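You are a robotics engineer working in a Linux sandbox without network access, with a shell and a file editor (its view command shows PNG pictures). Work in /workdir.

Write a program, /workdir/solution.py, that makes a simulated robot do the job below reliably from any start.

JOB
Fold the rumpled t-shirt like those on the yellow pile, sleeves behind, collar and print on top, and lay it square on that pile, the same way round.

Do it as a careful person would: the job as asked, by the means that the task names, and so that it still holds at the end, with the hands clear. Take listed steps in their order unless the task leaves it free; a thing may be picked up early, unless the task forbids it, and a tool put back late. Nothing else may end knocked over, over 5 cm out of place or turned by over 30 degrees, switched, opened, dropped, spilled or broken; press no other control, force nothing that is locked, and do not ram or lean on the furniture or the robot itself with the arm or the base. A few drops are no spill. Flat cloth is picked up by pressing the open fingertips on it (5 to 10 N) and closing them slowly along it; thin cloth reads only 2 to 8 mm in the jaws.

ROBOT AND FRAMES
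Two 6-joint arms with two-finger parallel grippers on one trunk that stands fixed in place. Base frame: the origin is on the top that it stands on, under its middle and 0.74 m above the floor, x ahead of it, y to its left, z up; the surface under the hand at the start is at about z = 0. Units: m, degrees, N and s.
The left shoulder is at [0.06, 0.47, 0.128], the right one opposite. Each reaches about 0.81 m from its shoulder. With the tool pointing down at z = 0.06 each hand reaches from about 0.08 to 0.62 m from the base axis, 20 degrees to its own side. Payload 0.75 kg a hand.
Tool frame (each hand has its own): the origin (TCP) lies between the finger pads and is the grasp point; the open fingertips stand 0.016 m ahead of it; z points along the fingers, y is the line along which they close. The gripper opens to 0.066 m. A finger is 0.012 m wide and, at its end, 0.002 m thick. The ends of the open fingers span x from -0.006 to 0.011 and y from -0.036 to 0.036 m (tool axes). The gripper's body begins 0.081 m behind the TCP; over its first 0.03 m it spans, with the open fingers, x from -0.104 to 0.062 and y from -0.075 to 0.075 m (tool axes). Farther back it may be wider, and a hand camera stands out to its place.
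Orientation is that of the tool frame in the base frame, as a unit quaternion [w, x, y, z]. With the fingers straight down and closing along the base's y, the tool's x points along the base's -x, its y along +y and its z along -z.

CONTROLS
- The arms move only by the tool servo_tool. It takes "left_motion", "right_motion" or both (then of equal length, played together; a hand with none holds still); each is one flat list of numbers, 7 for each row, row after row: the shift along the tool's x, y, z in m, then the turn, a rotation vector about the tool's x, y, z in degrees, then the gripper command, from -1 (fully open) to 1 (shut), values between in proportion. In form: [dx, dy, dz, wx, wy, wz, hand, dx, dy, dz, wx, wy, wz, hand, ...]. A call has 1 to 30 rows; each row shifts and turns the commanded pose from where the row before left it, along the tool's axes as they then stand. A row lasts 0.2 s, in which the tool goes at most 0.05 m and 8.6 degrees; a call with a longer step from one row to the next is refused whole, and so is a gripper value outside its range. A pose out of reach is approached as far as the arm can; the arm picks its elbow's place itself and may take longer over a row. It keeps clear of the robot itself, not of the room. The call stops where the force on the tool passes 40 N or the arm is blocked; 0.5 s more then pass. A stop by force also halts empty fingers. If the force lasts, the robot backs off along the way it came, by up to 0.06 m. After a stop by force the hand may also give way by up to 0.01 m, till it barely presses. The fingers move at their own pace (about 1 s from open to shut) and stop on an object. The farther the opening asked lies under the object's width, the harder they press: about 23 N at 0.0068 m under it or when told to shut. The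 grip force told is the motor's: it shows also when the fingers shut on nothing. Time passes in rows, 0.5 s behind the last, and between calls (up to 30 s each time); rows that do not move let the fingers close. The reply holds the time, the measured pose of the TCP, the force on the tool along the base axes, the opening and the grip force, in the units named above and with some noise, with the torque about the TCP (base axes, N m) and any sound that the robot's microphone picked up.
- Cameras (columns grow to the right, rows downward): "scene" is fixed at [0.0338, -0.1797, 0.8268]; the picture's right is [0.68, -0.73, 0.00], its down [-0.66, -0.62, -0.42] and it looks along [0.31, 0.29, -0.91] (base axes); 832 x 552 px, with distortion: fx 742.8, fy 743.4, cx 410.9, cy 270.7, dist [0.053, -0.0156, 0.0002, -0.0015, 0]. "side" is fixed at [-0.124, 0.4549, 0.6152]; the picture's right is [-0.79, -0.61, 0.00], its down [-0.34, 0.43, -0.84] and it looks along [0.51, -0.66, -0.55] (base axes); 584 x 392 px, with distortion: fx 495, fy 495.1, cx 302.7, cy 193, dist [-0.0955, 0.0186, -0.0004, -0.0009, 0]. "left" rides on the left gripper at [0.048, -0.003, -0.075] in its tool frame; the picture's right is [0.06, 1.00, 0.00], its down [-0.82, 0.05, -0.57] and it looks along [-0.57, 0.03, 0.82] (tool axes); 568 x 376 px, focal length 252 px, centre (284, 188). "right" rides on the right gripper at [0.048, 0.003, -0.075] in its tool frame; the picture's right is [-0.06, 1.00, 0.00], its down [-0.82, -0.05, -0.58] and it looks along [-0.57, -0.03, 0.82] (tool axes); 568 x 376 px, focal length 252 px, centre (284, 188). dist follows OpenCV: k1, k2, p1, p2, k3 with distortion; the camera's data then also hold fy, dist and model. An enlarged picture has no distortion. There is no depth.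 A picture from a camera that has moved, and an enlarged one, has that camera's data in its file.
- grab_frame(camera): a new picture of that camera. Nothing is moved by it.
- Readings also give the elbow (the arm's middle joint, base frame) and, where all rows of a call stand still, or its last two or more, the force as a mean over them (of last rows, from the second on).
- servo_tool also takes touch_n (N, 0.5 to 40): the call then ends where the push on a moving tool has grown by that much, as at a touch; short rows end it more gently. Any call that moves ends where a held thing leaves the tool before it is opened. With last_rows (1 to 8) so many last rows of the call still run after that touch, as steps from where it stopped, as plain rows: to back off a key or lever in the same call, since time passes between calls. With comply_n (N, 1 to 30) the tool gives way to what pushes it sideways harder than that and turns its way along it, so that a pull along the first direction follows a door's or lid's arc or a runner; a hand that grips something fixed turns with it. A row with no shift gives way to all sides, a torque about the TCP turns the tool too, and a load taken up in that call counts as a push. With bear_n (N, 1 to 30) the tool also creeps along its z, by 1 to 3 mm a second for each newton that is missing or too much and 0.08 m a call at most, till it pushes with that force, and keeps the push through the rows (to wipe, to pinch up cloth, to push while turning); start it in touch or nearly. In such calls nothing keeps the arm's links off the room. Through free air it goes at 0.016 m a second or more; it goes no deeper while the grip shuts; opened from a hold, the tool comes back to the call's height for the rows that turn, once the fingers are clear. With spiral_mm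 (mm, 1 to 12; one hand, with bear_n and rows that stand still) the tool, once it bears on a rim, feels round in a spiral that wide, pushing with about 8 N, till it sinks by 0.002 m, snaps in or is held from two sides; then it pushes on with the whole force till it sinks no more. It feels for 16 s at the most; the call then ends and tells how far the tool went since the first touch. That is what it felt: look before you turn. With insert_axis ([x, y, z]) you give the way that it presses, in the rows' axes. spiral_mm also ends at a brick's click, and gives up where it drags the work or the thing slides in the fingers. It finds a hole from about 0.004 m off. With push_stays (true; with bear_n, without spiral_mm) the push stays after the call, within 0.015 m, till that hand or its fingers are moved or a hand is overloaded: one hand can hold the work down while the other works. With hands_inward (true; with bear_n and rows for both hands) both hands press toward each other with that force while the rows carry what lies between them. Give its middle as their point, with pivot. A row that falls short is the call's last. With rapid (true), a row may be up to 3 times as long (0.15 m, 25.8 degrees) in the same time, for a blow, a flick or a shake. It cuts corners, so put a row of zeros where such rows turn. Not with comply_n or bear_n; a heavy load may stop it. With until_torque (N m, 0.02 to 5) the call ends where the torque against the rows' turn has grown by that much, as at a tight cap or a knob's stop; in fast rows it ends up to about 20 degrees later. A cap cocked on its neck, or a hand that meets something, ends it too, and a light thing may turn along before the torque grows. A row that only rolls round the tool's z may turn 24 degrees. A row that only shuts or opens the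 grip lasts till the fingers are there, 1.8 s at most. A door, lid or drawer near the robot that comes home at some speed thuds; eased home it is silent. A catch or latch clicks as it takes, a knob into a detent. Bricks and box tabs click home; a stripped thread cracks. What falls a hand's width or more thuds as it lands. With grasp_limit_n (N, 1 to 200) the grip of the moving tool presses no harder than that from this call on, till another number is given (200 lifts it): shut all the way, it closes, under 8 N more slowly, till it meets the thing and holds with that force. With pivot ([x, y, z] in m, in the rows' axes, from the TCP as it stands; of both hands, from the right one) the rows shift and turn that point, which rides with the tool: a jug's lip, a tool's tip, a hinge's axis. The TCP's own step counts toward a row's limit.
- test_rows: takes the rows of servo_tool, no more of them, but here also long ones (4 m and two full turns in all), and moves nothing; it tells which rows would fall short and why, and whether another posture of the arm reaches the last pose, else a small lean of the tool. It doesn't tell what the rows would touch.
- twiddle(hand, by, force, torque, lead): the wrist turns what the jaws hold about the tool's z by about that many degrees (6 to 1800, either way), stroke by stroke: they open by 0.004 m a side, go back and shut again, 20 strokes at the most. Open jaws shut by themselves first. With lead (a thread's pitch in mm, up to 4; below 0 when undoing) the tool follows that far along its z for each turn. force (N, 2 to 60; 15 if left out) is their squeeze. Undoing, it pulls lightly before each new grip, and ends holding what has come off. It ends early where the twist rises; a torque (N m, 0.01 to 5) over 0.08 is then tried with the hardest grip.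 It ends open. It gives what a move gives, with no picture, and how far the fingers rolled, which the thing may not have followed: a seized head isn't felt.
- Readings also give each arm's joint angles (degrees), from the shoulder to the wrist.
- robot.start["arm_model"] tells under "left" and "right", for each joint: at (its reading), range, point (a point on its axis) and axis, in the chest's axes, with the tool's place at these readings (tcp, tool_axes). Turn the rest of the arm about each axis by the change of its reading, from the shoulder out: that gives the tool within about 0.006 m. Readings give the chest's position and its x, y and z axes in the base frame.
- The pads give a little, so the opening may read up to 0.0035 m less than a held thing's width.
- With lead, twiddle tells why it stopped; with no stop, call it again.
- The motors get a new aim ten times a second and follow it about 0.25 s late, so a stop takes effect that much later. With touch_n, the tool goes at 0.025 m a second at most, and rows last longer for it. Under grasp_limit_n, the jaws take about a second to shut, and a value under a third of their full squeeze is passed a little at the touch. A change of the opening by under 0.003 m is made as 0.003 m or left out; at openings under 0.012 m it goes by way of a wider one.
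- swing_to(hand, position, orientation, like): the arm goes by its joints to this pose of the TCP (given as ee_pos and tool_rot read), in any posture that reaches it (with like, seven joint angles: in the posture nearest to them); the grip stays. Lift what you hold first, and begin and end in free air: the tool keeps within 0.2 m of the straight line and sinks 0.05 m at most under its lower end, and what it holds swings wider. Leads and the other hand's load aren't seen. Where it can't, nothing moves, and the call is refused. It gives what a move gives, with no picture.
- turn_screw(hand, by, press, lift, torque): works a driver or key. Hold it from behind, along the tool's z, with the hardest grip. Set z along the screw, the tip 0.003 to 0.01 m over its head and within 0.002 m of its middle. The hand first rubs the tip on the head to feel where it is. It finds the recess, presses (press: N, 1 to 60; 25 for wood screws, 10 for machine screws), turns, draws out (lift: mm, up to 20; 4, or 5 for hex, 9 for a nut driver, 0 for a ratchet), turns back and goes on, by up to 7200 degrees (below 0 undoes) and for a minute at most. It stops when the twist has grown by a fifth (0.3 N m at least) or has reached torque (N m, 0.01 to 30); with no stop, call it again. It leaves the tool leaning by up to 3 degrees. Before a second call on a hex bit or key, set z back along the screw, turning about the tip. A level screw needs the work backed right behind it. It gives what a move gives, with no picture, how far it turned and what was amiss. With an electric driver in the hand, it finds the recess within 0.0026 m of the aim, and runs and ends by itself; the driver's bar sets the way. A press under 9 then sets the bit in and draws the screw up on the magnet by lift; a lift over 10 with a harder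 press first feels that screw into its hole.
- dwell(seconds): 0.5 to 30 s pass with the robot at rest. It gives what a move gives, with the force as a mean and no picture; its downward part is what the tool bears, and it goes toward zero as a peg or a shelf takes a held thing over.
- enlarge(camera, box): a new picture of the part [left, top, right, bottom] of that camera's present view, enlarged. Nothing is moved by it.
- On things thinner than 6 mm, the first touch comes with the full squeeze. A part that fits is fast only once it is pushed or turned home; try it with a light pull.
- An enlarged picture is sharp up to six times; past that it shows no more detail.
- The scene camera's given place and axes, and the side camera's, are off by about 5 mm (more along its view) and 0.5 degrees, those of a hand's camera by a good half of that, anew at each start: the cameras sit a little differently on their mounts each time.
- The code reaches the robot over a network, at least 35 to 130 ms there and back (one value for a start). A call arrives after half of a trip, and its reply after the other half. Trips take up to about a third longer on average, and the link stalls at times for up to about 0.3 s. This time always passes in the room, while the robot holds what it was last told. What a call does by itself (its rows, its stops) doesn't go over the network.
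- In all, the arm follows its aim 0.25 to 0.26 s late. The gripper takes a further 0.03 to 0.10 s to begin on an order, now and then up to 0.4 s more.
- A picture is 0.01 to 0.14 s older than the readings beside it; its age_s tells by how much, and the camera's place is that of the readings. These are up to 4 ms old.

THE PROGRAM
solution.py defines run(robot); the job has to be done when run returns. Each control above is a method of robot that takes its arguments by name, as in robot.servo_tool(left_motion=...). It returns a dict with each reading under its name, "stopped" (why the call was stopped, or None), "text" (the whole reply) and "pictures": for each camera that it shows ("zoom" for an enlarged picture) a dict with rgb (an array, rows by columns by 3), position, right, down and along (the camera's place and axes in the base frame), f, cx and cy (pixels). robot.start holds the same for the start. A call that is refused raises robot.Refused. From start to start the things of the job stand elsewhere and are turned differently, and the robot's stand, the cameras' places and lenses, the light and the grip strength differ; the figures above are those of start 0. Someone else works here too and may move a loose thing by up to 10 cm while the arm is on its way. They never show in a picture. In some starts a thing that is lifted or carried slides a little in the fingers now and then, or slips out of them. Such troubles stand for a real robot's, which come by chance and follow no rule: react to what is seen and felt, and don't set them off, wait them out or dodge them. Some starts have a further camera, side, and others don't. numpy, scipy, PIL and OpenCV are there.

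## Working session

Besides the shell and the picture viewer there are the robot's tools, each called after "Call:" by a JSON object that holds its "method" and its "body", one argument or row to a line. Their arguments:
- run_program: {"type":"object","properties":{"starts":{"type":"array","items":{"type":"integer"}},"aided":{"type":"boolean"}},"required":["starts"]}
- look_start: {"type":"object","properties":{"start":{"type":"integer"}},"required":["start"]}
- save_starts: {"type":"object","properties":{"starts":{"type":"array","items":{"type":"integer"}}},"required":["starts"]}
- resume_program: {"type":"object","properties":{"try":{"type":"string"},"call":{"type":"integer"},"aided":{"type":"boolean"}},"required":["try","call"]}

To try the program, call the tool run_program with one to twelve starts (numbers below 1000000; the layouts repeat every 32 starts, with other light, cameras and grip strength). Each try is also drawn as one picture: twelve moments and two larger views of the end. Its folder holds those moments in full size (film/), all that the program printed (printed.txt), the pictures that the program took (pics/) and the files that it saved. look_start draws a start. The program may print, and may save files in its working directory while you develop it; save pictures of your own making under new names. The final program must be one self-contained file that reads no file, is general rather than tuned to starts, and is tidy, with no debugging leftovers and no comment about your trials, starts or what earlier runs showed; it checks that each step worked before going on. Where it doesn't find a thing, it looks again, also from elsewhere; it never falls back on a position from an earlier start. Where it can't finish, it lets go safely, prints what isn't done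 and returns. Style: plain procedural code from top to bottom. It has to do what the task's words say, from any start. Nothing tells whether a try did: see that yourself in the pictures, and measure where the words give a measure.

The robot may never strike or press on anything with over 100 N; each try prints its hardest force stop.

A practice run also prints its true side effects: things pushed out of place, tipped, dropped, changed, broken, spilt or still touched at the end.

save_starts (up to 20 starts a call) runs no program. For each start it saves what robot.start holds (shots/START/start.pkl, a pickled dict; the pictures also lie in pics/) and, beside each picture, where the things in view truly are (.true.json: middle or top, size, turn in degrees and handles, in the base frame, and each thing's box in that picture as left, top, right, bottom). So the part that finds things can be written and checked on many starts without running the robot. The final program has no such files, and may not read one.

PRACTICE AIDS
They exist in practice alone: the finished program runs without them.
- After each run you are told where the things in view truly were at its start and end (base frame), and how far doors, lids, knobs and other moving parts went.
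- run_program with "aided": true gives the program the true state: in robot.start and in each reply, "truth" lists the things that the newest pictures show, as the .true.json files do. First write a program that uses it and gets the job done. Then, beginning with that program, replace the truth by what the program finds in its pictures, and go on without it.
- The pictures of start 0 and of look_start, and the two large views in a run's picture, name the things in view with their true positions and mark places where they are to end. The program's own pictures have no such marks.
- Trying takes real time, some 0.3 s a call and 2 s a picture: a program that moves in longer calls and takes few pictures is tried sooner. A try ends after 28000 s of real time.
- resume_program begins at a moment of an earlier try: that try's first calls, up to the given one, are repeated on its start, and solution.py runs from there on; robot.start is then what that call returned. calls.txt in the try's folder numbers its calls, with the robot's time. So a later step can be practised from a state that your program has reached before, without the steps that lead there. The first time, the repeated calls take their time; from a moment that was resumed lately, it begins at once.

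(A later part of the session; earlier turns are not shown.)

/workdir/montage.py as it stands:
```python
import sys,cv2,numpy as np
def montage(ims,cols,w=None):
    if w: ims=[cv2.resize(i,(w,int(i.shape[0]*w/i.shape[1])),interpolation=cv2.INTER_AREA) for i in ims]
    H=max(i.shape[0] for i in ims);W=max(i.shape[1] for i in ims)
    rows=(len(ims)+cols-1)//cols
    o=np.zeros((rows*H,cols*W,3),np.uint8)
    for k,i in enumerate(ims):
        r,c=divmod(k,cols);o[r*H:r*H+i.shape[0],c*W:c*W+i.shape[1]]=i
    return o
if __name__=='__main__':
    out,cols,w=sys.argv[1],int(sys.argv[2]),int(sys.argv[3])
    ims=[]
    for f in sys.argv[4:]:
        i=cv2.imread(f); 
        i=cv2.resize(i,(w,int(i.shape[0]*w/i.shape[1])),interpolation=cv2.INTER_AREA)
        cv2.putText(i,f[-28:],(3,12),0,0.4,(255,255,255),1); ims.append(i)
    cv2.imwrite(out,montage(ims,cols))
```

```bash
cd /workdir; cat > util.py <<'E'
import numpy as np, cv2, pickle, json, glob
from montage import montage
def project(cam,P):
    P=np.asarray(P,float); d=P-np.array(cam['position'])
    x=d@np.array(cam['right']);y=d@np.array(cam['down']);z=d@np.array(cam['along'])
    x=x/z;y=y/z
    if cam.get('dist') is not None:
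        k1,k2,p1,p2,k3=cam['dist'];r2=x*x+y*y;k=1+k1*r2+k2*r2*r2+k3*r2**3
        x,y=x*k+2*p1*x*y+p2*(r2+2*x*x),y*k+p1*(r2+2*y*y)+2*p2*x*y
    return np.stack([cam['cx']+cam['f']*x,cam['cy']+cam.get('fy',cam['f'])*y],-1)
def topview(cam,x0,x1,y0,y1,res,z=0):
    xs=np.arange(x1,x0,-res);ys=np.arange(y1,y0,-res)
    X,Y=np.meshgrid(xs,ys,indexing='ij')
    uv=project(cam,np.stack([X,Y,np.full_like(X,z)],-1)).astype(np.float32)
    return cv2.remap(cam['rgb'],uv[...,0],uv[...,1],cv2.INTER_CUBIC)
def grid(im,x0,x1,y0,y1,res,step=0.1):
    im=im.copy()
    for x in np.arange(np.ceil(x0/step)*step,x1,step):
        r=int((x1-x)/res);cv2.line(im,(0,r),(8,r),(255,255,255),1);cv2.putText(im,f'{x:.2f}',(10,r+4),0,0.35,(255,255,255),1)
        for y in np.arange(np.ceil(y0/step)*step,y1,step):
            c=int((y1-y)/res);cv2.drawMarker(im,(c,r),(255,255,255),cv2.MARKER_CROSS,5,1)
    for y in np.arange(np.ceil(y0/step)*step,y1,step):
        c=int((y1-y)/res);cv2.putText(im,f'{y:.2f}',(c-14,12),0,0.35,(255,255,255),1)
    return im
def save(f,rgb): cv2.imwrite(f,rgb[...,::-1])
def loadpic(png):
    c=json.load(open(png[:-4]+'.json')); c['rgb']=cv2.imread(png)[...,::-1].copy(); return c
E
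python3 -c "
from util import *
ims=[]
for i in [2,7,22,19,0,12]:
    s=pickle.load(open(f'shots/{i}/start.pkl','rb'))
    b=(-0.15,0.8,-0.7,0.75,0.0016)
    ims.append(grid(topview(s['pictures']['scene'],*b),*b))
save('v/a.png',montage(ims,2))
"; python3 montage.py v/b.png 4 480 $(for i in $(seq 16 31); do echo shots/$i/pics/000_scene.png; done)
```

```text
(no output)
```

View /workdir/v/a.png

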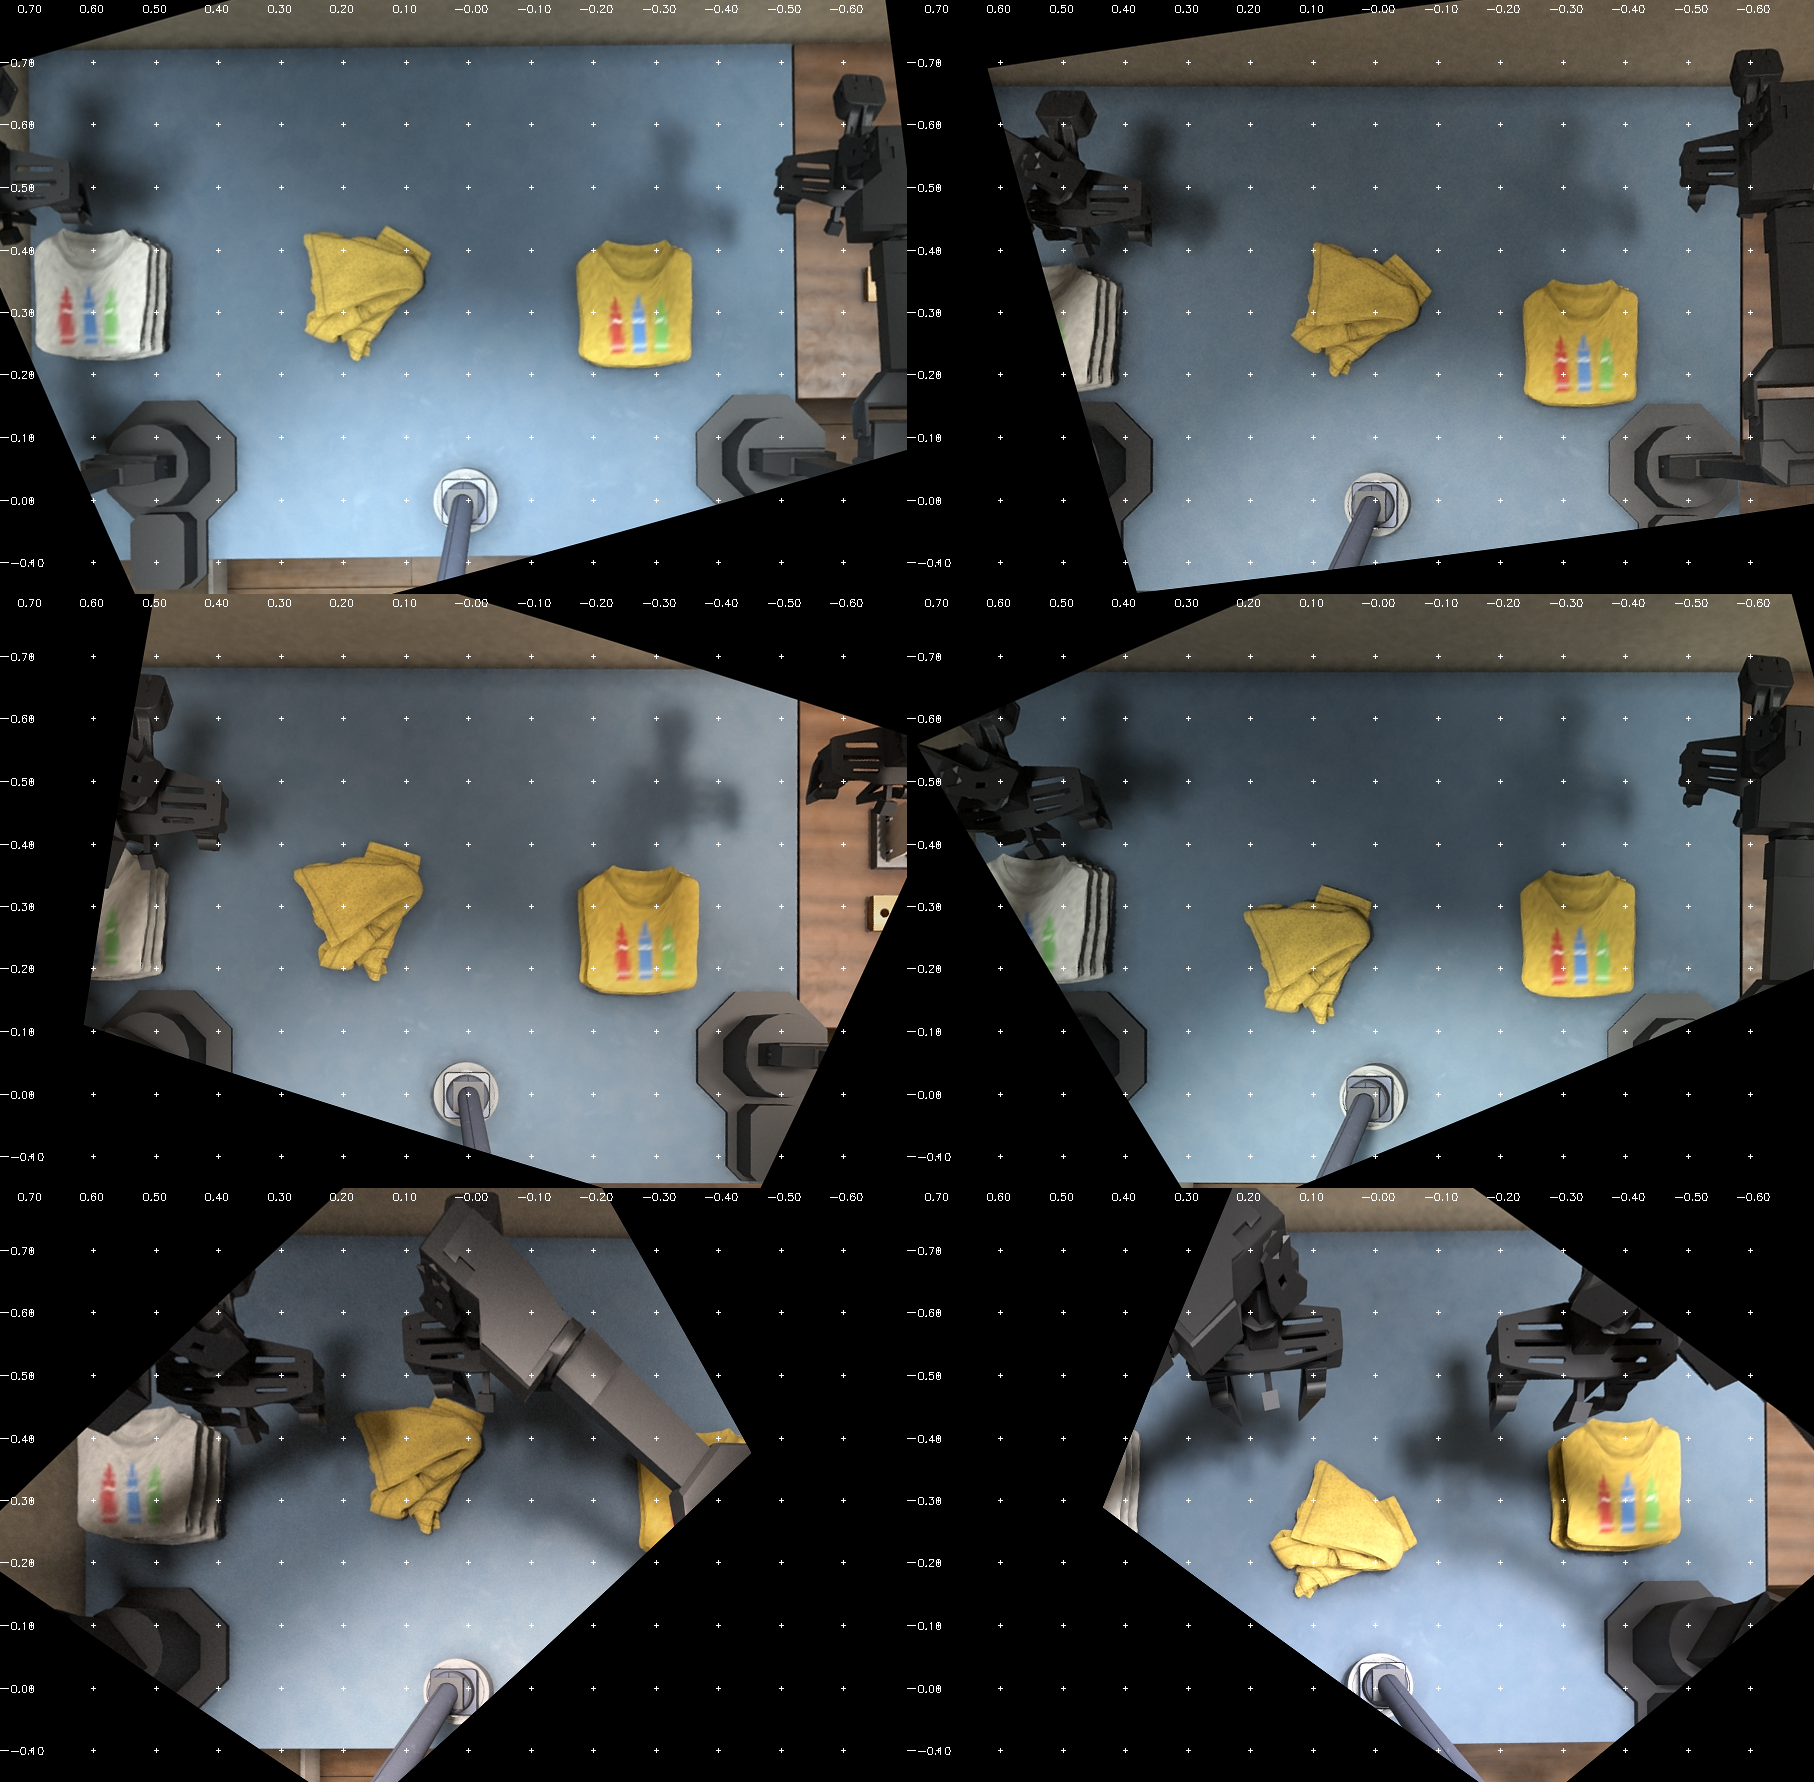

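Call:
{"method": "look_start", "body": {
  "start": 12
}}

```text
clock: 0.0
left_ee_pos: [0.3163, 0.1595, 0.2291]
left_tool_rot: [-0.004, 0.0, 1.0, 0.004]
left_wrist_force: [0.1, -0.9, 0.2]
left_wrist_torque: [-0.03, 0.0, -0.01]
left_finger_gap: 0.0659
left_grasp_force: 0.0
left_joint angles: [50.4, 8.9, 0.0, 78.5, 0.1, 93.2, 50.3]
left_elbow: [0.1269, 0.3889, 0.4147]
right_ee_pos: [0.2715, -0.1012, 0.2833]
right_tool_rot: [-0.003, 0.0, 1.0, -0.004]
right_wrist_force: [-0.5, 1.3, 0.1]
right_wrist_torque: [-0.02, 0.0, 0.02]
right_finger_gap: 0.0659
right_grasp_force: 0.1
right_joint angles: [60.1, 15.7, 0.0, 58.3, 0.0, 106.6, 60.1]
right_elbow: [0.129, -0.3499, 0.401]
chest position: [-0.0, -0.0001, 0.128]
chest axes: [[1.0, 0.0004, 0.0], [-0.0004, 1.0, 0.0], [0.0, 0.0, 1.0]]
pictures: runs/003_start12/pics/000_scene.png, runs/003_start12/pics/000_right.png, runs/003_start12/pics/000_left.png, runs/003_start12/pics/000_side.png
```

```bash
cd /workdir; cat > solution.py <<'E'
import numpy as np, time, pickle
from scipy.spatial.transform import Rotation as Rot
def R_of(q): return Rot.from_quat([q[1],q[2],q[3],q[0]])
DOWN=Rot.from_matrix(np.diag([-1.,1,-1]))
def rows_to(p,R,p1,R1,g,n):
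    out=[];dr=(R.inv()*R1).as_rotvec()/n
    for i in range(n):
        out+=list(R.inv().apply((p1-p)/n))+list(np.degrees(dr))+[g]
        R=R*Rot.from_rotvec(dr)
    return [float(v) for v in out]
def show(r):
    print(r['text']); print({k:v for k,v in r.items() if k not in('text','pictures','truth')}.keys(), list(r.get('pictures',{})))
    for t in r.get('truth',[]):
        if t['name']=='yellow t-shirt': print(t)
def run(robot):
    r=robot.start
    show(r)
    tg={'left':np.array([.3,.45,.28]),'right':np.array([.3,-.45,.28])}
    t=time.time()
    r=robot.servo_tool(**{h+'_motion':rows_to(np.array(r[h+'_ee_pos']),R_of(r[h+'_tool_rot']),tg[h],DOWN,-1,10) for h in tg})
    print('real',time.time()-t);show(r)
    for i in range(3):
        t=time.time()
        r=robot.servo_tool(**{h+'_motion':[0,0,0,0,0,0,-1] for h in tg})
        print('real',time.time()-t,r['clock'],r['left_ee_pos'],r['right_ee_pos'],r['left_tool_rot'])
    t=time.time()
    r=robot.grab_frame(camera='scene');print('real',time.time()-t);show(r)
    sh=[t for t in r['truth'] if t['name']=='yellow t-shirt'][0]
    b=sh['box']
    t=time.time()
    r=robot.enlarge(camera='scene',box=[b[0]-20,b[1]-20,b[2]+20,b[3]+20]);print('real',time.time()-t);show(r)
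    print({k:(v if k!='rgb' else v.shape) for k,v in r['pictures']['zoom'].items()})
    r=robot.grab_frame(camera='side')
    sh=[t for t in r['truth'] if t['name']=='yellow t-shirt'][0]
    b=sh['box']
    r=robot.enlarge(camera='side',box=[b[0]-20,b[1]-20,b[2]+20,b[3]+20])
    r=robot.grab_frame(camera='scene')
    sh=[t for t in r['truth'] if t['name']=='folded yellow t-shirt'][0]
    b=sh['box']
    try:
        r=robot.enlarge(camera='scene',box=[b[0]-20,b[1]-20,b[2]+20,b[3]+20])
    except robot.Refused as e: print(e)
    try:
        r=robot.enlarge(camera='scene',box=[700,200,1000,500])
    except robot.Refused as e: print(e)
    print(robot.test_rows(left_motion=[0,-.8,0.25,0,0,0,-1]))
E
```

```text
(no output)
```

Call:
{"method": "run_program", "body": {
  "starts": [12],
  "aided": true
}}

```text
start 12: the program crashed; ended at 5 s after 5 calls; force stops 0; side effects: none; picture: runs/004_start12/film.png
truly, at the start (base frame, m): yellow t-shirt middle [0.236, 0.052, 0.023], its own corners (two of the hem, then the upper outer ends) [[0.325, 0.034, 0.002], [0.285, 0.116, 0.015], [0.22, 0.155, 0.011], [0.227, -0.055, 0.001]], the middle of its top edge [0.151, 0.126, 0.015], 24% lying open; folded white t-shirt middle [0.323, 0.457, 0.071], turned -91.0 degrees; folded white t-shirt middle [0.323, 0.454, 0.05], turned -90.0 degrees; folded yellow t-shirt middle [0.303, -0.365, 0.051], turned -90.0 degrees; folded white t-shirt middle [0.322, 0.449, 0.03], turned -89.0 degrees; folded white t-shirt middle [0.327, 0.456, 0.01], turned -91.0 degrees; folded yellow t-shirt middle [0.303, -0.371, 0.03], turned -89.0 degrees; folded yellow t-shirt middle [0.308, -0.365, 0.01], turned -91.0 degrees
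truly, at the end (base frame, m): yellow t-shirt middle [0.236, 0.052, 0.023], its own corners (two of the hem, then the upper outer ends) [[0.325, 0.034, 0.002], [0.285, 0.116, 0.015], [0.22, 0.155, 0.011], [0.227, -0.055, 0.001]], the middle of its top edge [0.151, 0.126, 0.015], 24% lying open; folded white t-shirt middle [0.323, 0.457, 0.071], turned -91.0 degrees; folded white t-shirt middle [0.323, 0.454, 0.05], turned -90.0 degrees; folded yellow t-shirt middle [0.303, -0.365, 0.051], turned -90.0 degrees; folded white t-shirt middle [0.322, 0.449, 0.03], turned -89.0 degrees; folded yellow t-shirt middle [0.303, -0.371, 0.03], turned -89.0 degrees; folded white t-shirt middle [0.327, 0.456, 0.01], turned -91.0 degrees; folded yellow t-shirt middle [0.308, -0.365, 0.01], turned -91.0 degrees; caddy cross wall middle [0.455, -0.763, 0.037], turned 0.0 degrees; marker plate middle [0.335, -0.79, 0.008], turned -90.0 degrees
gles: [4.5, -20.5, 0.0, 101.7, 0.7, 99.4, 4.4]
left_elbow: [0.0109, 0.4739, 0.4301]
right_ee_pos: [0.3049, -0.4487, 0.2797]
right_tool_rot: [-0.005, 0.0, 1.0, 0.004]
right_wrist_force: [11.5, 1.4, 7.5]
right_wrist_torque: [-0.1, -0.34, -0.04]
right_finger_gap: 0.0659
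right_grasp_force: 0.1
right_joint angles: [4.6, -20.3, 0.0, 100.9, 0.5, 100.1, 4.6]
right_elbow: [0.0119, -0.474, 0.4298]
left joints allow a turn about the tool's z of: [180.0, -170.0]
right joints allow a turn about the tool's z of: [170.0, -170.0]
chest position: [-0.0, -0.0001, 0.128]
chest axes: [[1.0, 0.0, 0.0], [0.0, 1.0, 0.0], [0.0, 0.0, 1.0]]
dict_keys(['stopped', 'clock', 'left_ee_pos', 'left_tool_rot', 'left_wrist_force', 'left_wrist_torque', 'left_finger_gap', 'left_grasp_force', 'left_joint angles', 'left_elbow', 'right_ee_pos', 'right_tool_rot', 'right_wrist_force', 'right_wrist_torque', 'right_finger_gap', 'right_grasp_force', 'right_joint angles', 'right_elbow', "left joints allow a turn about the tool's z of", "right joints allow a turn about the tool's z of", 'chest position', 'chest axes']) []
{'name': 'yellow t-shirt', 'centre': [0.236, 0.052, 0.023], 'corners': [[0.142, 0.102, 0.003], [0.227, -0.068, 0.005], [0.356, 0.083, 0.014], [0.225, 0.166, 0.024]], 'top_z': 0.06, 'own_corners': [[0.325, 0.034, 0.002], [0.285, 0.116, 0.015], [0.22, 0.155, 0.011], [0.227, -0.055, 0.001]], 'lies_open': 0.24, 'neck': [0.151, 0.126, 0.015]}
real 0.5365171432495117 3.3 [0.3038, 0.4492, 0.276] [0.3047, -0.4499, 0.2793] [-0.005, 0.001, 1.0, -0.006]
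real 0.4921882152557373 4.1 [0.3037, 0.4493, 0.276] [0.3046, -0.45, 0.2792] [-0.005, 0.001, 1.0, -0.006]
real 0.5616421699523926 4.8 [0.3036, 0.4493, 0.276] [0.3044, -0.45, 0.2791] [-0.005, 0.001, 1.0, -0.006]
real 1.4558274745941162
taken
dict_keys(['stopped', 'taken']) ['scene']
{'name': 'yellow t-shirt', 'centre': [0.236, 0.052, 0.023], 'corners': [[0.142, 0.102, 0.003], [0.227, -0.068, 0.005], [0.356, 0.083, 0.014], [0.225, 0.166, 0.024]], 'top_z': 0.06, 'own_corners': [[0.325, 0.034, 0.002], [0.285, 0.116, 0.015], [0.22, 0.155, 0.011], [0.227, -0.055, 0.001]], 'lies_open': 0.24, 'neck': [0.151, 0.126, 0.015]}
Traceback (most recent call last):
  File "solution.py", line 29, in run
    b=sh['box']
      ~~^^^^^^^
KeyError: 'box'
```

```bash
cd /workdir; ls -R runs/004_start12 | head -40; head -60 runs/004_start12/printed.txt; cat runs/004_start12/calls.txt | cut -c1-200
```

```text
runs/004_start12:
calls.txt
film
film.png
pics
printed.txt
solution.py

runs/004_start12/film:
00_0s.png
01_0s.png
02_0s.png
03_5s.png
04_5s.png
05_5s.png
06_5s.png
07_5s.png
08_5s.png
09_5s.png
10_5s.png
11_5s.png

runs/004_start12/pics:
000_left.json
000_left.png
000_right.json
000_right.png
000_scene.json
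000_scene.png
000_side.json
000_side.png
005_scene.json
005_scene.png
clock: 0.0
left_ee_pos: [0.3163, 0.1595, 0.2291]
left_tool_rot: [-0.004, 0.0, 1.0, 0.004]
left_wrist_force: [0.1, -0.9, 0.2]
left_wrist_torque: [-0.03, 0.0, -0.01]
left_finger_gap: 0.0659
left_grasp_force: 0.0
left_joint angles: [50.4, 8.9, 0.0, 78.5, 0.1, 93.2, 50.3]
left_elbow: [0.1269, 0.3889, 0.4147]
right_ee_pos: [0.2715, -0.1012, 0.2833]
right_tool_rot: [-0.003, 0.0, 1.0, -0.004]
right_wrist_force: [-0.5, 1.3, 0.1]
right_wrist_torque: [-0.02, 0.0, 0.02]
right_finger_gap: 0.0659
right_grasp_force: 0.1
right_joint angles: [60.1, 15.7, 0.0, 58.3, 0.0, 106.6, 60.1]
right_elbow: [0.129, -0.3499, 0.401]
chest position: [-0.0, -0.0001, 0.128]
chest axes: [[1.0, 0.0004, 0.0], [-0.0004, 1.0, 0.0], [0.0, 0.0, 1.0]]
dict_keys(['stopped', 'clock', 'left_ee_pos', 'left_tool_rot', 'left_wrist_force', 'left_wrist_torque', 'left_finger_gap', 'left_grasp_force', 'left_joint angles', 'left_elbow', 'right_ee_pos', 'right_tool_rot', 'right_wrist_force', 'right_wrist_torque', 'right_finger_gap', 'right_grasp_force', 'right_joint angles', 'right_elbow', 'chest position', 'chest axes', 'arm_model']) ['scene', 'right', 'left', 'side']
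{'name': 'yellow t-shirt', 'centre': [0.236, 0.052, 0.023], 'corners': [[0.142, 0.102, 0.003], [0.227, -0.068, 0.005], [0.356, 0.083, 0.014], [0.225, 0.166, 0.024]], 'top_z': 0.06, 'own_corners': [[0.325, 0.034, 0.002], [0.285, 0.116, 0.015], [0.22, 0.155, 0.011], [0.227, -0.055, 0.001]], 'lies_open': 0.24, 'neck': [0.151, 0.126, 0.015]}
real 1.65940260887146
clock: 2.6
left_ee_pos: [0.3042, 0.4483, 0.2758]
left_tool_rot: [-0.005, 0.002, 1.0, -0.005]
left_wrist_force: [9.8, -1.6, 2.7]
left_wrist_torque: [0.03, -0.27, 0.05]
left_finger_gap: 0.0659
left_grasp_force: 0.1
left_joint angles: [4.5, -20.5, 0.0, 101.7, 0.7, 99.4, 4.4]
left_elbow: [0.0109, 0.4739, 0.4301]
right_ee_pos: [0.3049, -0.4487, 0.2797]
right_tool_rot: [-0.005, 0.0, 1.0, 0.004]
right_wrist_force: [11.5, 1.4, 7.5]
right_wrist_torque: [-0.1, -0.34, -0.04]
right_finger_gap: 0.0659
right_grasp_force: 0.1
right_joint angles: [4.6, -20.3, 0.0, 100.9, 0.5, 100.1, 4.6]
right_elbow: [0.0119, -0.474, 0.4298]
left joints allow a turn about the tool's z of: [180.0, -170.0]
right joints allow a turn about the tool's z of: [170.0, -170.0]
chest position: [-0.0, -0.0001, 0.128]
chest axes: [[1.0, 0.0, 0.0], [0.0, 1.0, 0.0], [0.0, 0.0, 1.0]]
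dict_keys(['stopped', 'clock', 'left_ee_pos', 'left_tool_rot', 'left_wrist_force', 'left_wrist_torque', 'left_finger_gap', 'left_grasp_force', 'left_joint angles', 'left_elbow', 'right_ee_pos', 'right_tool_rot', 'right_wrist_force', 'right_wrist_torque', 'right_finger_gap', 'right_grasp_force', 'right_joint angles', 'right_elbow', "left joints allow a turn about the tool's z of", "right joints allow a turn about the tool's z of", 'chest position', 'chest axes']) []
{'name': 'yellow t-shirt', 'centre': [0.236, 0.052, 0.023], 'corners': [[0.142, 0.102, 0.003], [0.227, -0.068, 0.005], [0.356, 0.083, 0.014], [0.225, 0.166, 0.024]], 'top_z': 0.06, 'own_corners': [[0.325, 0.034, 0.002], [0.285, 0.116, 0.015], [0.22, 0.155, 0.011], [0.227, -0.055, 0.001]], 'lies_open': 0.24, 'neck': [0.151, 0.126, 0.015]}
real 0.5365171432495117 3.3 [0.3038, 0.4492, 0.276] [0.3047, -0.4499, 0.2793] [-0.005, 0.001, 1.0, -0.006]
real 0.4921882152557373 4.1 [0.3037, 0.4493, 0.276] [0.3046, -0.45, 0.2792] [-0.005, 0.001, 1.0, -0.006]
real 0.5616421699523926 4.8 [0.3036, 0.4493, 0.276] [0.3044, -0.45, 0.2791] [-0.005, 0.001, 1.0, -0.006]
real 1.4558274745941162
taken
dict_keys(['stopped', 'taken']) ['scene']
{'name': 'yellow t-shirt', 'centre': [0.236, 0.052, 0.023], 'corners': [[0.142, 0.102, 0.003], [0.227, -0.068, 0.005], [0.356, 0.083, 0.014], [0.225, 0.166, 0.024]], 'top_z': 0.06, 'own_corners': [[0.325, 0.034, 0.002], [0.285, 0.116, 0.015], [0.22, 0.155, 0.011], [0.227, -0.055, 0.001]], 'lies_open': 0.24, 'neck': [0.151, 0.126, 0.015]}
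Traceback (most recent call last):
  File "solution.py", line 29, in run
    b=sh['box']
      ~~^^^^^^^
1 2.6 s servo_tool
2 3.3 s servo_tool
3 4.1 s servo_tool
4 4.8 s servo_tool
5 4.9 s grab_frame
```

View /workdir/runs/004_start12/film.png

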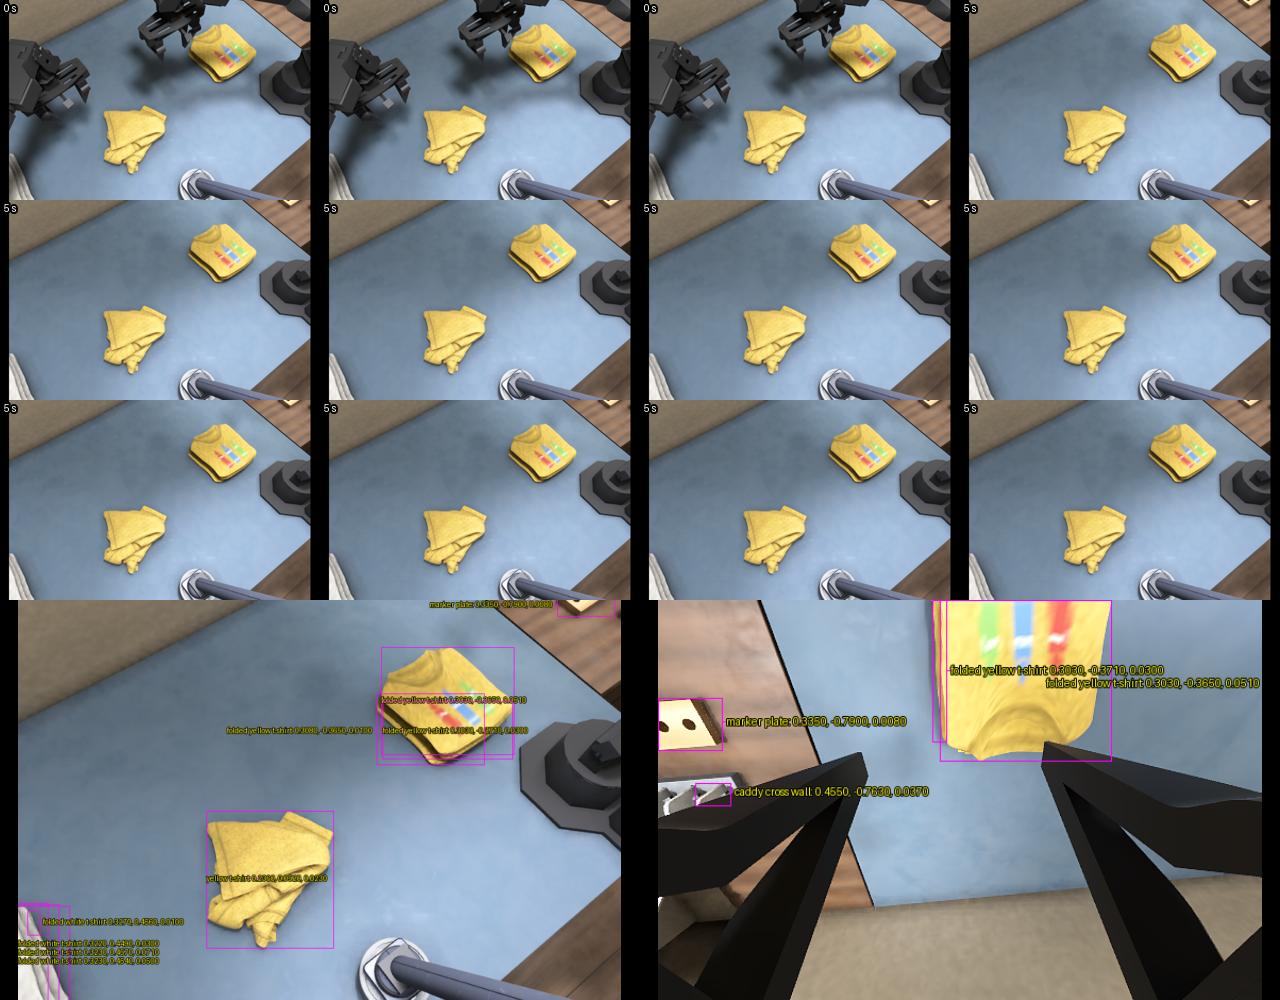

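```bash
cd /workdir; cat > dev.py <<'E'
import numpy as np, time, pickle, cv2
from scipy.spatial.transform import Rotation as Rot, Slerp
from util import *
H=('left','right')
def R_of(q): return Rot.from_quat([q[1],q[2],q[3],q[0]])
DOWN=Rot.from_matrix(np.diag([-1.,1,-1]))
def ori(yaw=0,lean=0,lean_dir=None):
    """fingers down, turned by yaw; the fingertips then swing by lean toward lean_dir (deg azimuth)"""
    R=Rot.from_euler('z',yaw,degrees=True)*DOWN
    if lean:
        a=np.radians(yaw if lean_dir is None else lean_dir)
        R=Rot.from_rotvec(np.radians(lean)*np.array([np.sin(a),-np.cos(a),0]))*R
    return R
class B:
    def __init__(s,robot,grip=None):
        s.robot=robot;s.r=robot.start
        if 'left_ee_pos' not in s.r: s.r=robot.dwell(seconds=0.5)
        s.p={};s.R={};s.g={}
        for h in H:
            s.sync(h); s.g[h]=1 if s.r[h+'_grasp_force']>3 else 1-2*min(1,s.r[h+'_finger_gap']/0.0659)
        s.n=0
    def sync(s,h): s.p[h]=np.array(s.r[h+'_ee_pos']);s.R[h]=R_of(s.r[h+'_tool_rot'])
    def pos(s,h): return np.array(s.r[h+'_ee_pos'])
    def play(s,paths,**kw):
        n=max(len(v) for v in paths.values())
        for k in range(0,n,30):
            m={}
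            for h,path in paths.items():
                rows=[]
                for i in range(k,min(n,k+30)):
                    p,R,g=path[min(i,len(path)-1)]
                    rows+=list(s.R[h].inv().apply(p-s.p[h]))+list(np.degrees((s.R[h].inv()*R).as_rotvec()))+[g]
                    s.p[h],s.R[h],s.g[h]=np.array(p,float),R,g
                m[h+'_motion']=[float(v) for v in rows]
            s.r=s.robot.servo_tool(**m,**kw);s.n+=1
            if s.r['stopped']:
                print('STOPPED',s.r['stopped'])
                for h in paths: s.sync(h)
                break
        return s.r
    def go(s,*steps,speed=0.04,turn=8,**kw):
        """steps: dicts hand -> (p,R,g), any of them None; optional 'v','n'"""
        cur={h:(s.p[h],s.R[h],s.g[h]) for h in H}
        used=[h for h in H if any(h in st for st in steps)]
        paths={h:[] for h in used}
        for st in steps:
            tg={}
            for h in used:
                t=list(st.get(h,()))+[None]*3
                tg[h]=tuple(cur[h][i] if t[i] is None else (np.array(t[i],float) if i==0 else t[i]) for i in range(3))
            v=st.get('v',speed)
            n=max([st.get('n',1)]+[int(np.ceil(max(np.linalg.norm(tg[h][0]-cur[h][0])/v,np.degrees((cur[h][1].inv()*tg[h][1]).magnitude())/turn)-1e-6)) for h in used])
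            for h in used:
                p0,R0,g0=cur[h];p1,R1,g1=tg[h];dr=(R0.inv()*R1).as_rotvec()
                for i in range(1,n+1):
                    paths[h].append((p0+(p1-p0)*i/n,R0*Rot.from_rotvec(dr*i/n),g0+(g1-g0)*i/n if st.get('ramp') else g1))
                cur[h]=tg[h]
        return s.play(paths,**kw)
    def rep(s,tag=''):
        r=s.r
        print(f"[{tag}] t={r['clock']}",*[f"{h[0]}: p={r[h+'_ee_pos']} err={np.round(s.pos(h)-s.p[h],4).tolist()} F={r[h+'_wrist_force']} gap={r[h+'_finger_gap']} gf={r[h+'_grasp_force']};" for h in H])
        t=s.truth()
        if t: print('    own',t['own_corners'],'neck',t['neck'],'open',t['lies_open'],'top',t['top_z'])
    def truth(s,name='yellow t-shirt'):
        t=[t for t in s.r.get('truth',[]) if t['name']==name]
        return max(t,key=lambda t:t['centre'][2]) if t else None
    def pic(s,cam='scene'):
        r=s.robot.grab_frame(camera=cam)
        if 'truth' in r: s.r['truth']=r['truth']
        return r['pictures'][cam]
    def zoom(s,cam,P,rad):
        c=s.robot.start['pictures'][cam] if cam in s.robot.start.get('pictures',{}) else s.pic(cam)
        uv=project(c,np.array(P)+rad*np.array([[1,0,0],[-1,0,0],[0,1,0],[0,-1,0],[.7,.7,0],[.7,-.7,0],[-.7,.7,0],[-.7,-.7,0]]))
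        lo=np.maximum(uv.min(0),0);hi=np.minimum(uv.max(0),c['rgb'].shape[1::-1])
        return s.robot.enlarge(camera=cam,box=[int(lo[0]),int(lo[1]),int(hi[0]),int(hi[1])])['pictures']['zoom']
    def park(s):
        s.go({'left':([.3,.45,.28],DOWN,-1),'right':([.3,-.45,.28],DOWN,-1)},speed=0.048)
E
cat > solution.py <<'E'
from dev import *
def run(robot):
    b=B(robot); b.park(); b.pic(); t=b.truth(); b.rep()
    z=b.zoom('scene',t['centre'],0.14); print({k:(v if k!='rgb' else v.shape) for k,v in z.items()})
    uv=project(z,t['own_corners']+[t['neck']]); im=z['rgb'].copy()
    for i,u in enumerate(uv): cv2.circle(im,tuple(u.astype(int)),4,(255,0,0),-1); cv2.putText(im,str(i),tuple(u.astype(int)+5),0,0.6,(255,0,0),2)
    save('mark.png',im)
    b.zoom('side',t['centre'],0.14)
    b.zoom('scene',b.truth('folded yellow t-shirt')['centre'],0.15)
    c=np.array(t['centre'])
    for h,yaw,off in [('left',0,[.02,0.03,.15]),('left',-90,[0,.0,.15]),('left',90,[0,0.03,.15])]:
        b.go({h:(c+off,ori(yaw))}); b.rep(); b.pic(h)
E
```

```text
(no output)
```

Call:
{"method": "run_program", "body": {
  "starts": [12],
  "aided": true
}}

```text
start 12: the program crashed; ended at 0 s after 0 calls; force stops 0; side effects: none; picture: runs/005_start12/film.png
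truly, at the start (base frame, m): yellow t-shirt middle [0.236, 0.052, 0.023], its own corners (two of the hem, then the upper outer ends) [[0.325, 0.034, 0.002], [0.285, 0.116, 0.015], [0.22, 0.155, 0.011], [0.227, -0.055, 0.001]], the middle of its top edge [0.151, 0.126, 0.015], 24% lying open; folded white t-shirt middle [0.323, 0.457, 0.071], turned -91.0 degrees; folded white t-shirt middle [0.323, 0.454, 0.05], turned -90.0 degrees; folded yellow t-shirt middle [0.303, -0.365, 0.051], turned -90.0 degrees; folded white t-shirt middle [0.322, 0.449, 0.03], turned -89.0 degrees; folded white t-shirt middle [0.327, 0.456, 0.01], turned -91.0 degrees; folded yellow t-shirt middle [0.303, -0.371, 0.03], turned -89.0 degrees; folded yellow t-shirt middle [0.308, -0.365, 0.01], turned -91.0 degrees
truly, at the end (base frame, m): yellow t-shirt middle [0.236, 0.052, 0.023], its own corners (two of the hem, then the upper outer ends) [[0.325, 0.034, 0.002], [0.285, 0.116, 0.015], [0.22, 0.155, 0.011], [0.227, -0.055, 0.001]], the middle of its top edge [0.151, 0.126, 0.015], 24% lying open; folded white t-shirt middle [0.323, 0.457, 0.071], turned -91.0 degrees; folded white t-shirt middle [0.323, 0.454, 0.05], turned -90.0 degrees; folded yellow t-shirt middle [0.303, -0.365, 0.051], turned -90.0 degrees; folded white t-shirt middle [0.322, 0.449, 0.03], turned -89.0 degrees; folded white t-shirt middle [0.327, 0.456, 0.01], turned -91.0 degrees; folded yellow t-shirt middle [0.303, -0.371, 0.03], turned -89.0 degrees; folded yellow t-shirt middle [0.308, -0.365, 0.01], turned -91.0 degrees
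Traceback (most recent call last):
  File "solution.py", line 1, in <module>
    from dev import *
ModuleNotFoundError: No module named 'dev'
```

```bash
cd /workdir; tail -n +2 solution.py > exp.py; cat > mk.sh <<'E'
#!/bin/bash
cd /workdir
( grep -v '^from montage' util.py; grep -v '^from util' dev.py; cat ${1:-exp.py} ) > solution.py
python3 -m py_compile solution.py; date
E
chmod +x mk.sh; ./mk.sh
```

```text
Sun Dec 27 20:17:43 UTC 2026
```

Call:
{"method": "run_program", "body": {
  "starts": [12],
  "aided": true
}}

```text
start 12: the program ran to its end; ended at 13 s after 11 calls; force stops 0; side effects: none; picture: runs/006_start12/film.png
truly, at the start (base frame, m): yellow t-shirt middle [0.236, 0.052, 0.023], its own corners (two of the hem, then the upper outer ends) [[0.325, 0.034, 0.002], [0.285, 0.116, 0.015], [0.22, 0.155, 0.011], [0.227, -0.055, 0.001]], the middle of its top edge [0.151, 0.126, 0.015], 24% lying open; folded white t-shirt middle [0.323, 0.457, 0.071], turned -91.0 degrees; folded white t-shirt middle [0.323, 0.454, 0.05], turned -90.0 degrees; folded yellow t-shirt middle [0.303, -0.365, 0.051], turned -90.0 degrees; folded white t-shirt middle [0.322, 0.449, 0.03], turned -89.0 degrees; folded white t-shirt middle [0.327, 0.456, 0.01], turned -91.0 degrees; folded yellow t-shirt middle [0.303, -0.371, 0.03], turned -89.0 degrees; folded yellow t-shirt middle [0.308, -0.365, 0.01], turned -91.0 degrees
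truly, at the end (base frame, m): yellow t-shirt middle [0.236, 0.052, 0.023], its own corners (two of the hem, then the upper outer ends) [[0.325, 0.034, 0.002], [0.285, 0.116, 0.015], [0.22, 0.155, 0.011], [0.227, -0.055, 0.001]], the middle of its top edge [0.151, 0.126, 0.015], 24% lying open; folded yellow t-shirt middle [0.303, -0.365, 0.051], turned -90.0 degrees; folded yellow t-shirt middle [0.303, -0.371, 0.03], turned -89.0 degrees; folded yellow t-shirt middle [0.308, -0.365, 0.01], turned -91.0 degrees; folded white t-shirt middle [0.323, 0.457, 0.071], turned -91.0 degrees; folded white t-shirt middle [0.323, 0.454, 0.05], turned -90.0 degrees; folded white t-shirt middle [0.322, 0.449, 0.03], turned -89.0 degrees; folded white t-shirt middle [0.327, 0.456, 0.01], turned -91.0 degrees; caddy cross wall middle [0.455, -0.763, 0.037], turned 0.0 degrees; marker plate middle [0.335, -0.79, 0.008], turned -90.0 degrees
[] t=2.2 l: p=[0.3039, 0.4472, 0.2748] err=[0.0039, -0.0028, -0.0052] F=[10.5, -1.5, 3.8] gap=0.0659 gf=0.1; r: p=[0.3045, -0.4476, 0.2787] err=[0.0045, 0.0024, -0.0013] F=[11.4, 1.3, 7.5] gap=0.0659 gf=0.1;
    own [[0.325, 0.034, 0.002], [0.285, 0.116, 0.015], [0.22, 0.155, 0.011], [0.227, -0.055, 0.001]] neck [0.151, 0.126, 0.015] open 0.24 top 0.06
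{'position': array([-0.0257,  0.1563,  0.808 ]), 'right': array([-0.5875, -0.8092,  0.    ]), 'down': array([-0.7233,  0.5252, -0.4484]), 'along': array([ 0.3628, -0.2634, -0.8939]), 'f': 1727.2, 'cx': 558.9, 'cy': 29.3, 'age_s': 0.109, 'rgb': (550, 832, 3)}
[] t=5.0 l: p=[0.254, 0.0858, 0.1749] err=[-0.002, 0.0038, 0.0019] F=[-6.4, 13.5, -5.8] gap=0.0659 gf=0.2; r: p=[0.3038, -0.4492, 0.2781] err=[0.0038, 0.0008, -0.0019] F=[10.0, 2.2, 5.5] gap=0.0659 gf=0.1;
    own [[0.325, 0.034, 0.002], [0.285, 0.116, 0.015], [0.22, 0.155, 0.011], [0.227, -0.055, 0.001]] neck [0.151, 0.126, 0.015] open 0.24 top 0.06
[] t=8.0 l: p=[0.2375, 0.0545, 0.1754] err=[0.0015, 0.0025, 0.0024] F=[-6.8, 17.5, -7.2] gap=0.0659 gf=0.1; r: p=[0.3033, -0.4493, 0.2779] err=[0.0033, 0.0007, -0.0021] F=[8.5, 1.1, 3.0] gap=0.0659 gf=0.1;
    own [[0.325, 0.034, 0.002], [0.285, 0.116, 0.015], [0.22, 0.155, 0.011], [0.227, -0.055, 0.001]] neck [0.151, 0.126, 0.015] open 0.24 top 0.06
[] t=13.2 l: p=[0.2358, 0.0789, 0.1639] err=[-0.0002, -0.0031, -0.0091] F=[6.6, -17.7, 2.0] gap=0.0659 gf=0.1; r: p=[0.3029, -0.4494, 0.2779] err=[0.0029, 0.0006, -0.0021] F=[7.0, 1.6, 1.5] gap=0.0659 gf=0.0;
    own [[0.325, 0.034, 0.002], [0.285, 0.116, 0.015], [0.22, 0.155, 0.011], [0.227, -0.055, 0.001]] neck [0.151, 0.126, 0.015] open 0.24 top 0.06
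```

```bash
cd /workdir; ls runs/006_start12 runs/006_start12/pics; cd runs/006_start12; python3 ../../montage.py ../../v/a.png 2 832 mark.png pics/*zoom.png pics/00[7-9]*left.png pics/01*left.png
```

```text
runs/006_start12:
calls.txt
film
film.png
mark.png
pics
printed.txt
solution.py

runs/006_start12/pics:
000_left.json
000_left.png
000_right.json
000_right.png
000_scene.json
000_scene.png
000_side.json
000_side.png
002_scene.json
002_scene.png
003_zoom.json
003_zoom.png
004_zoom.json
004_zoom.png
005_zoom.json
005_zoom.png
007_left.json
007_left.png
010_left.json
010_left.png
013_left.json
013_left.png
```

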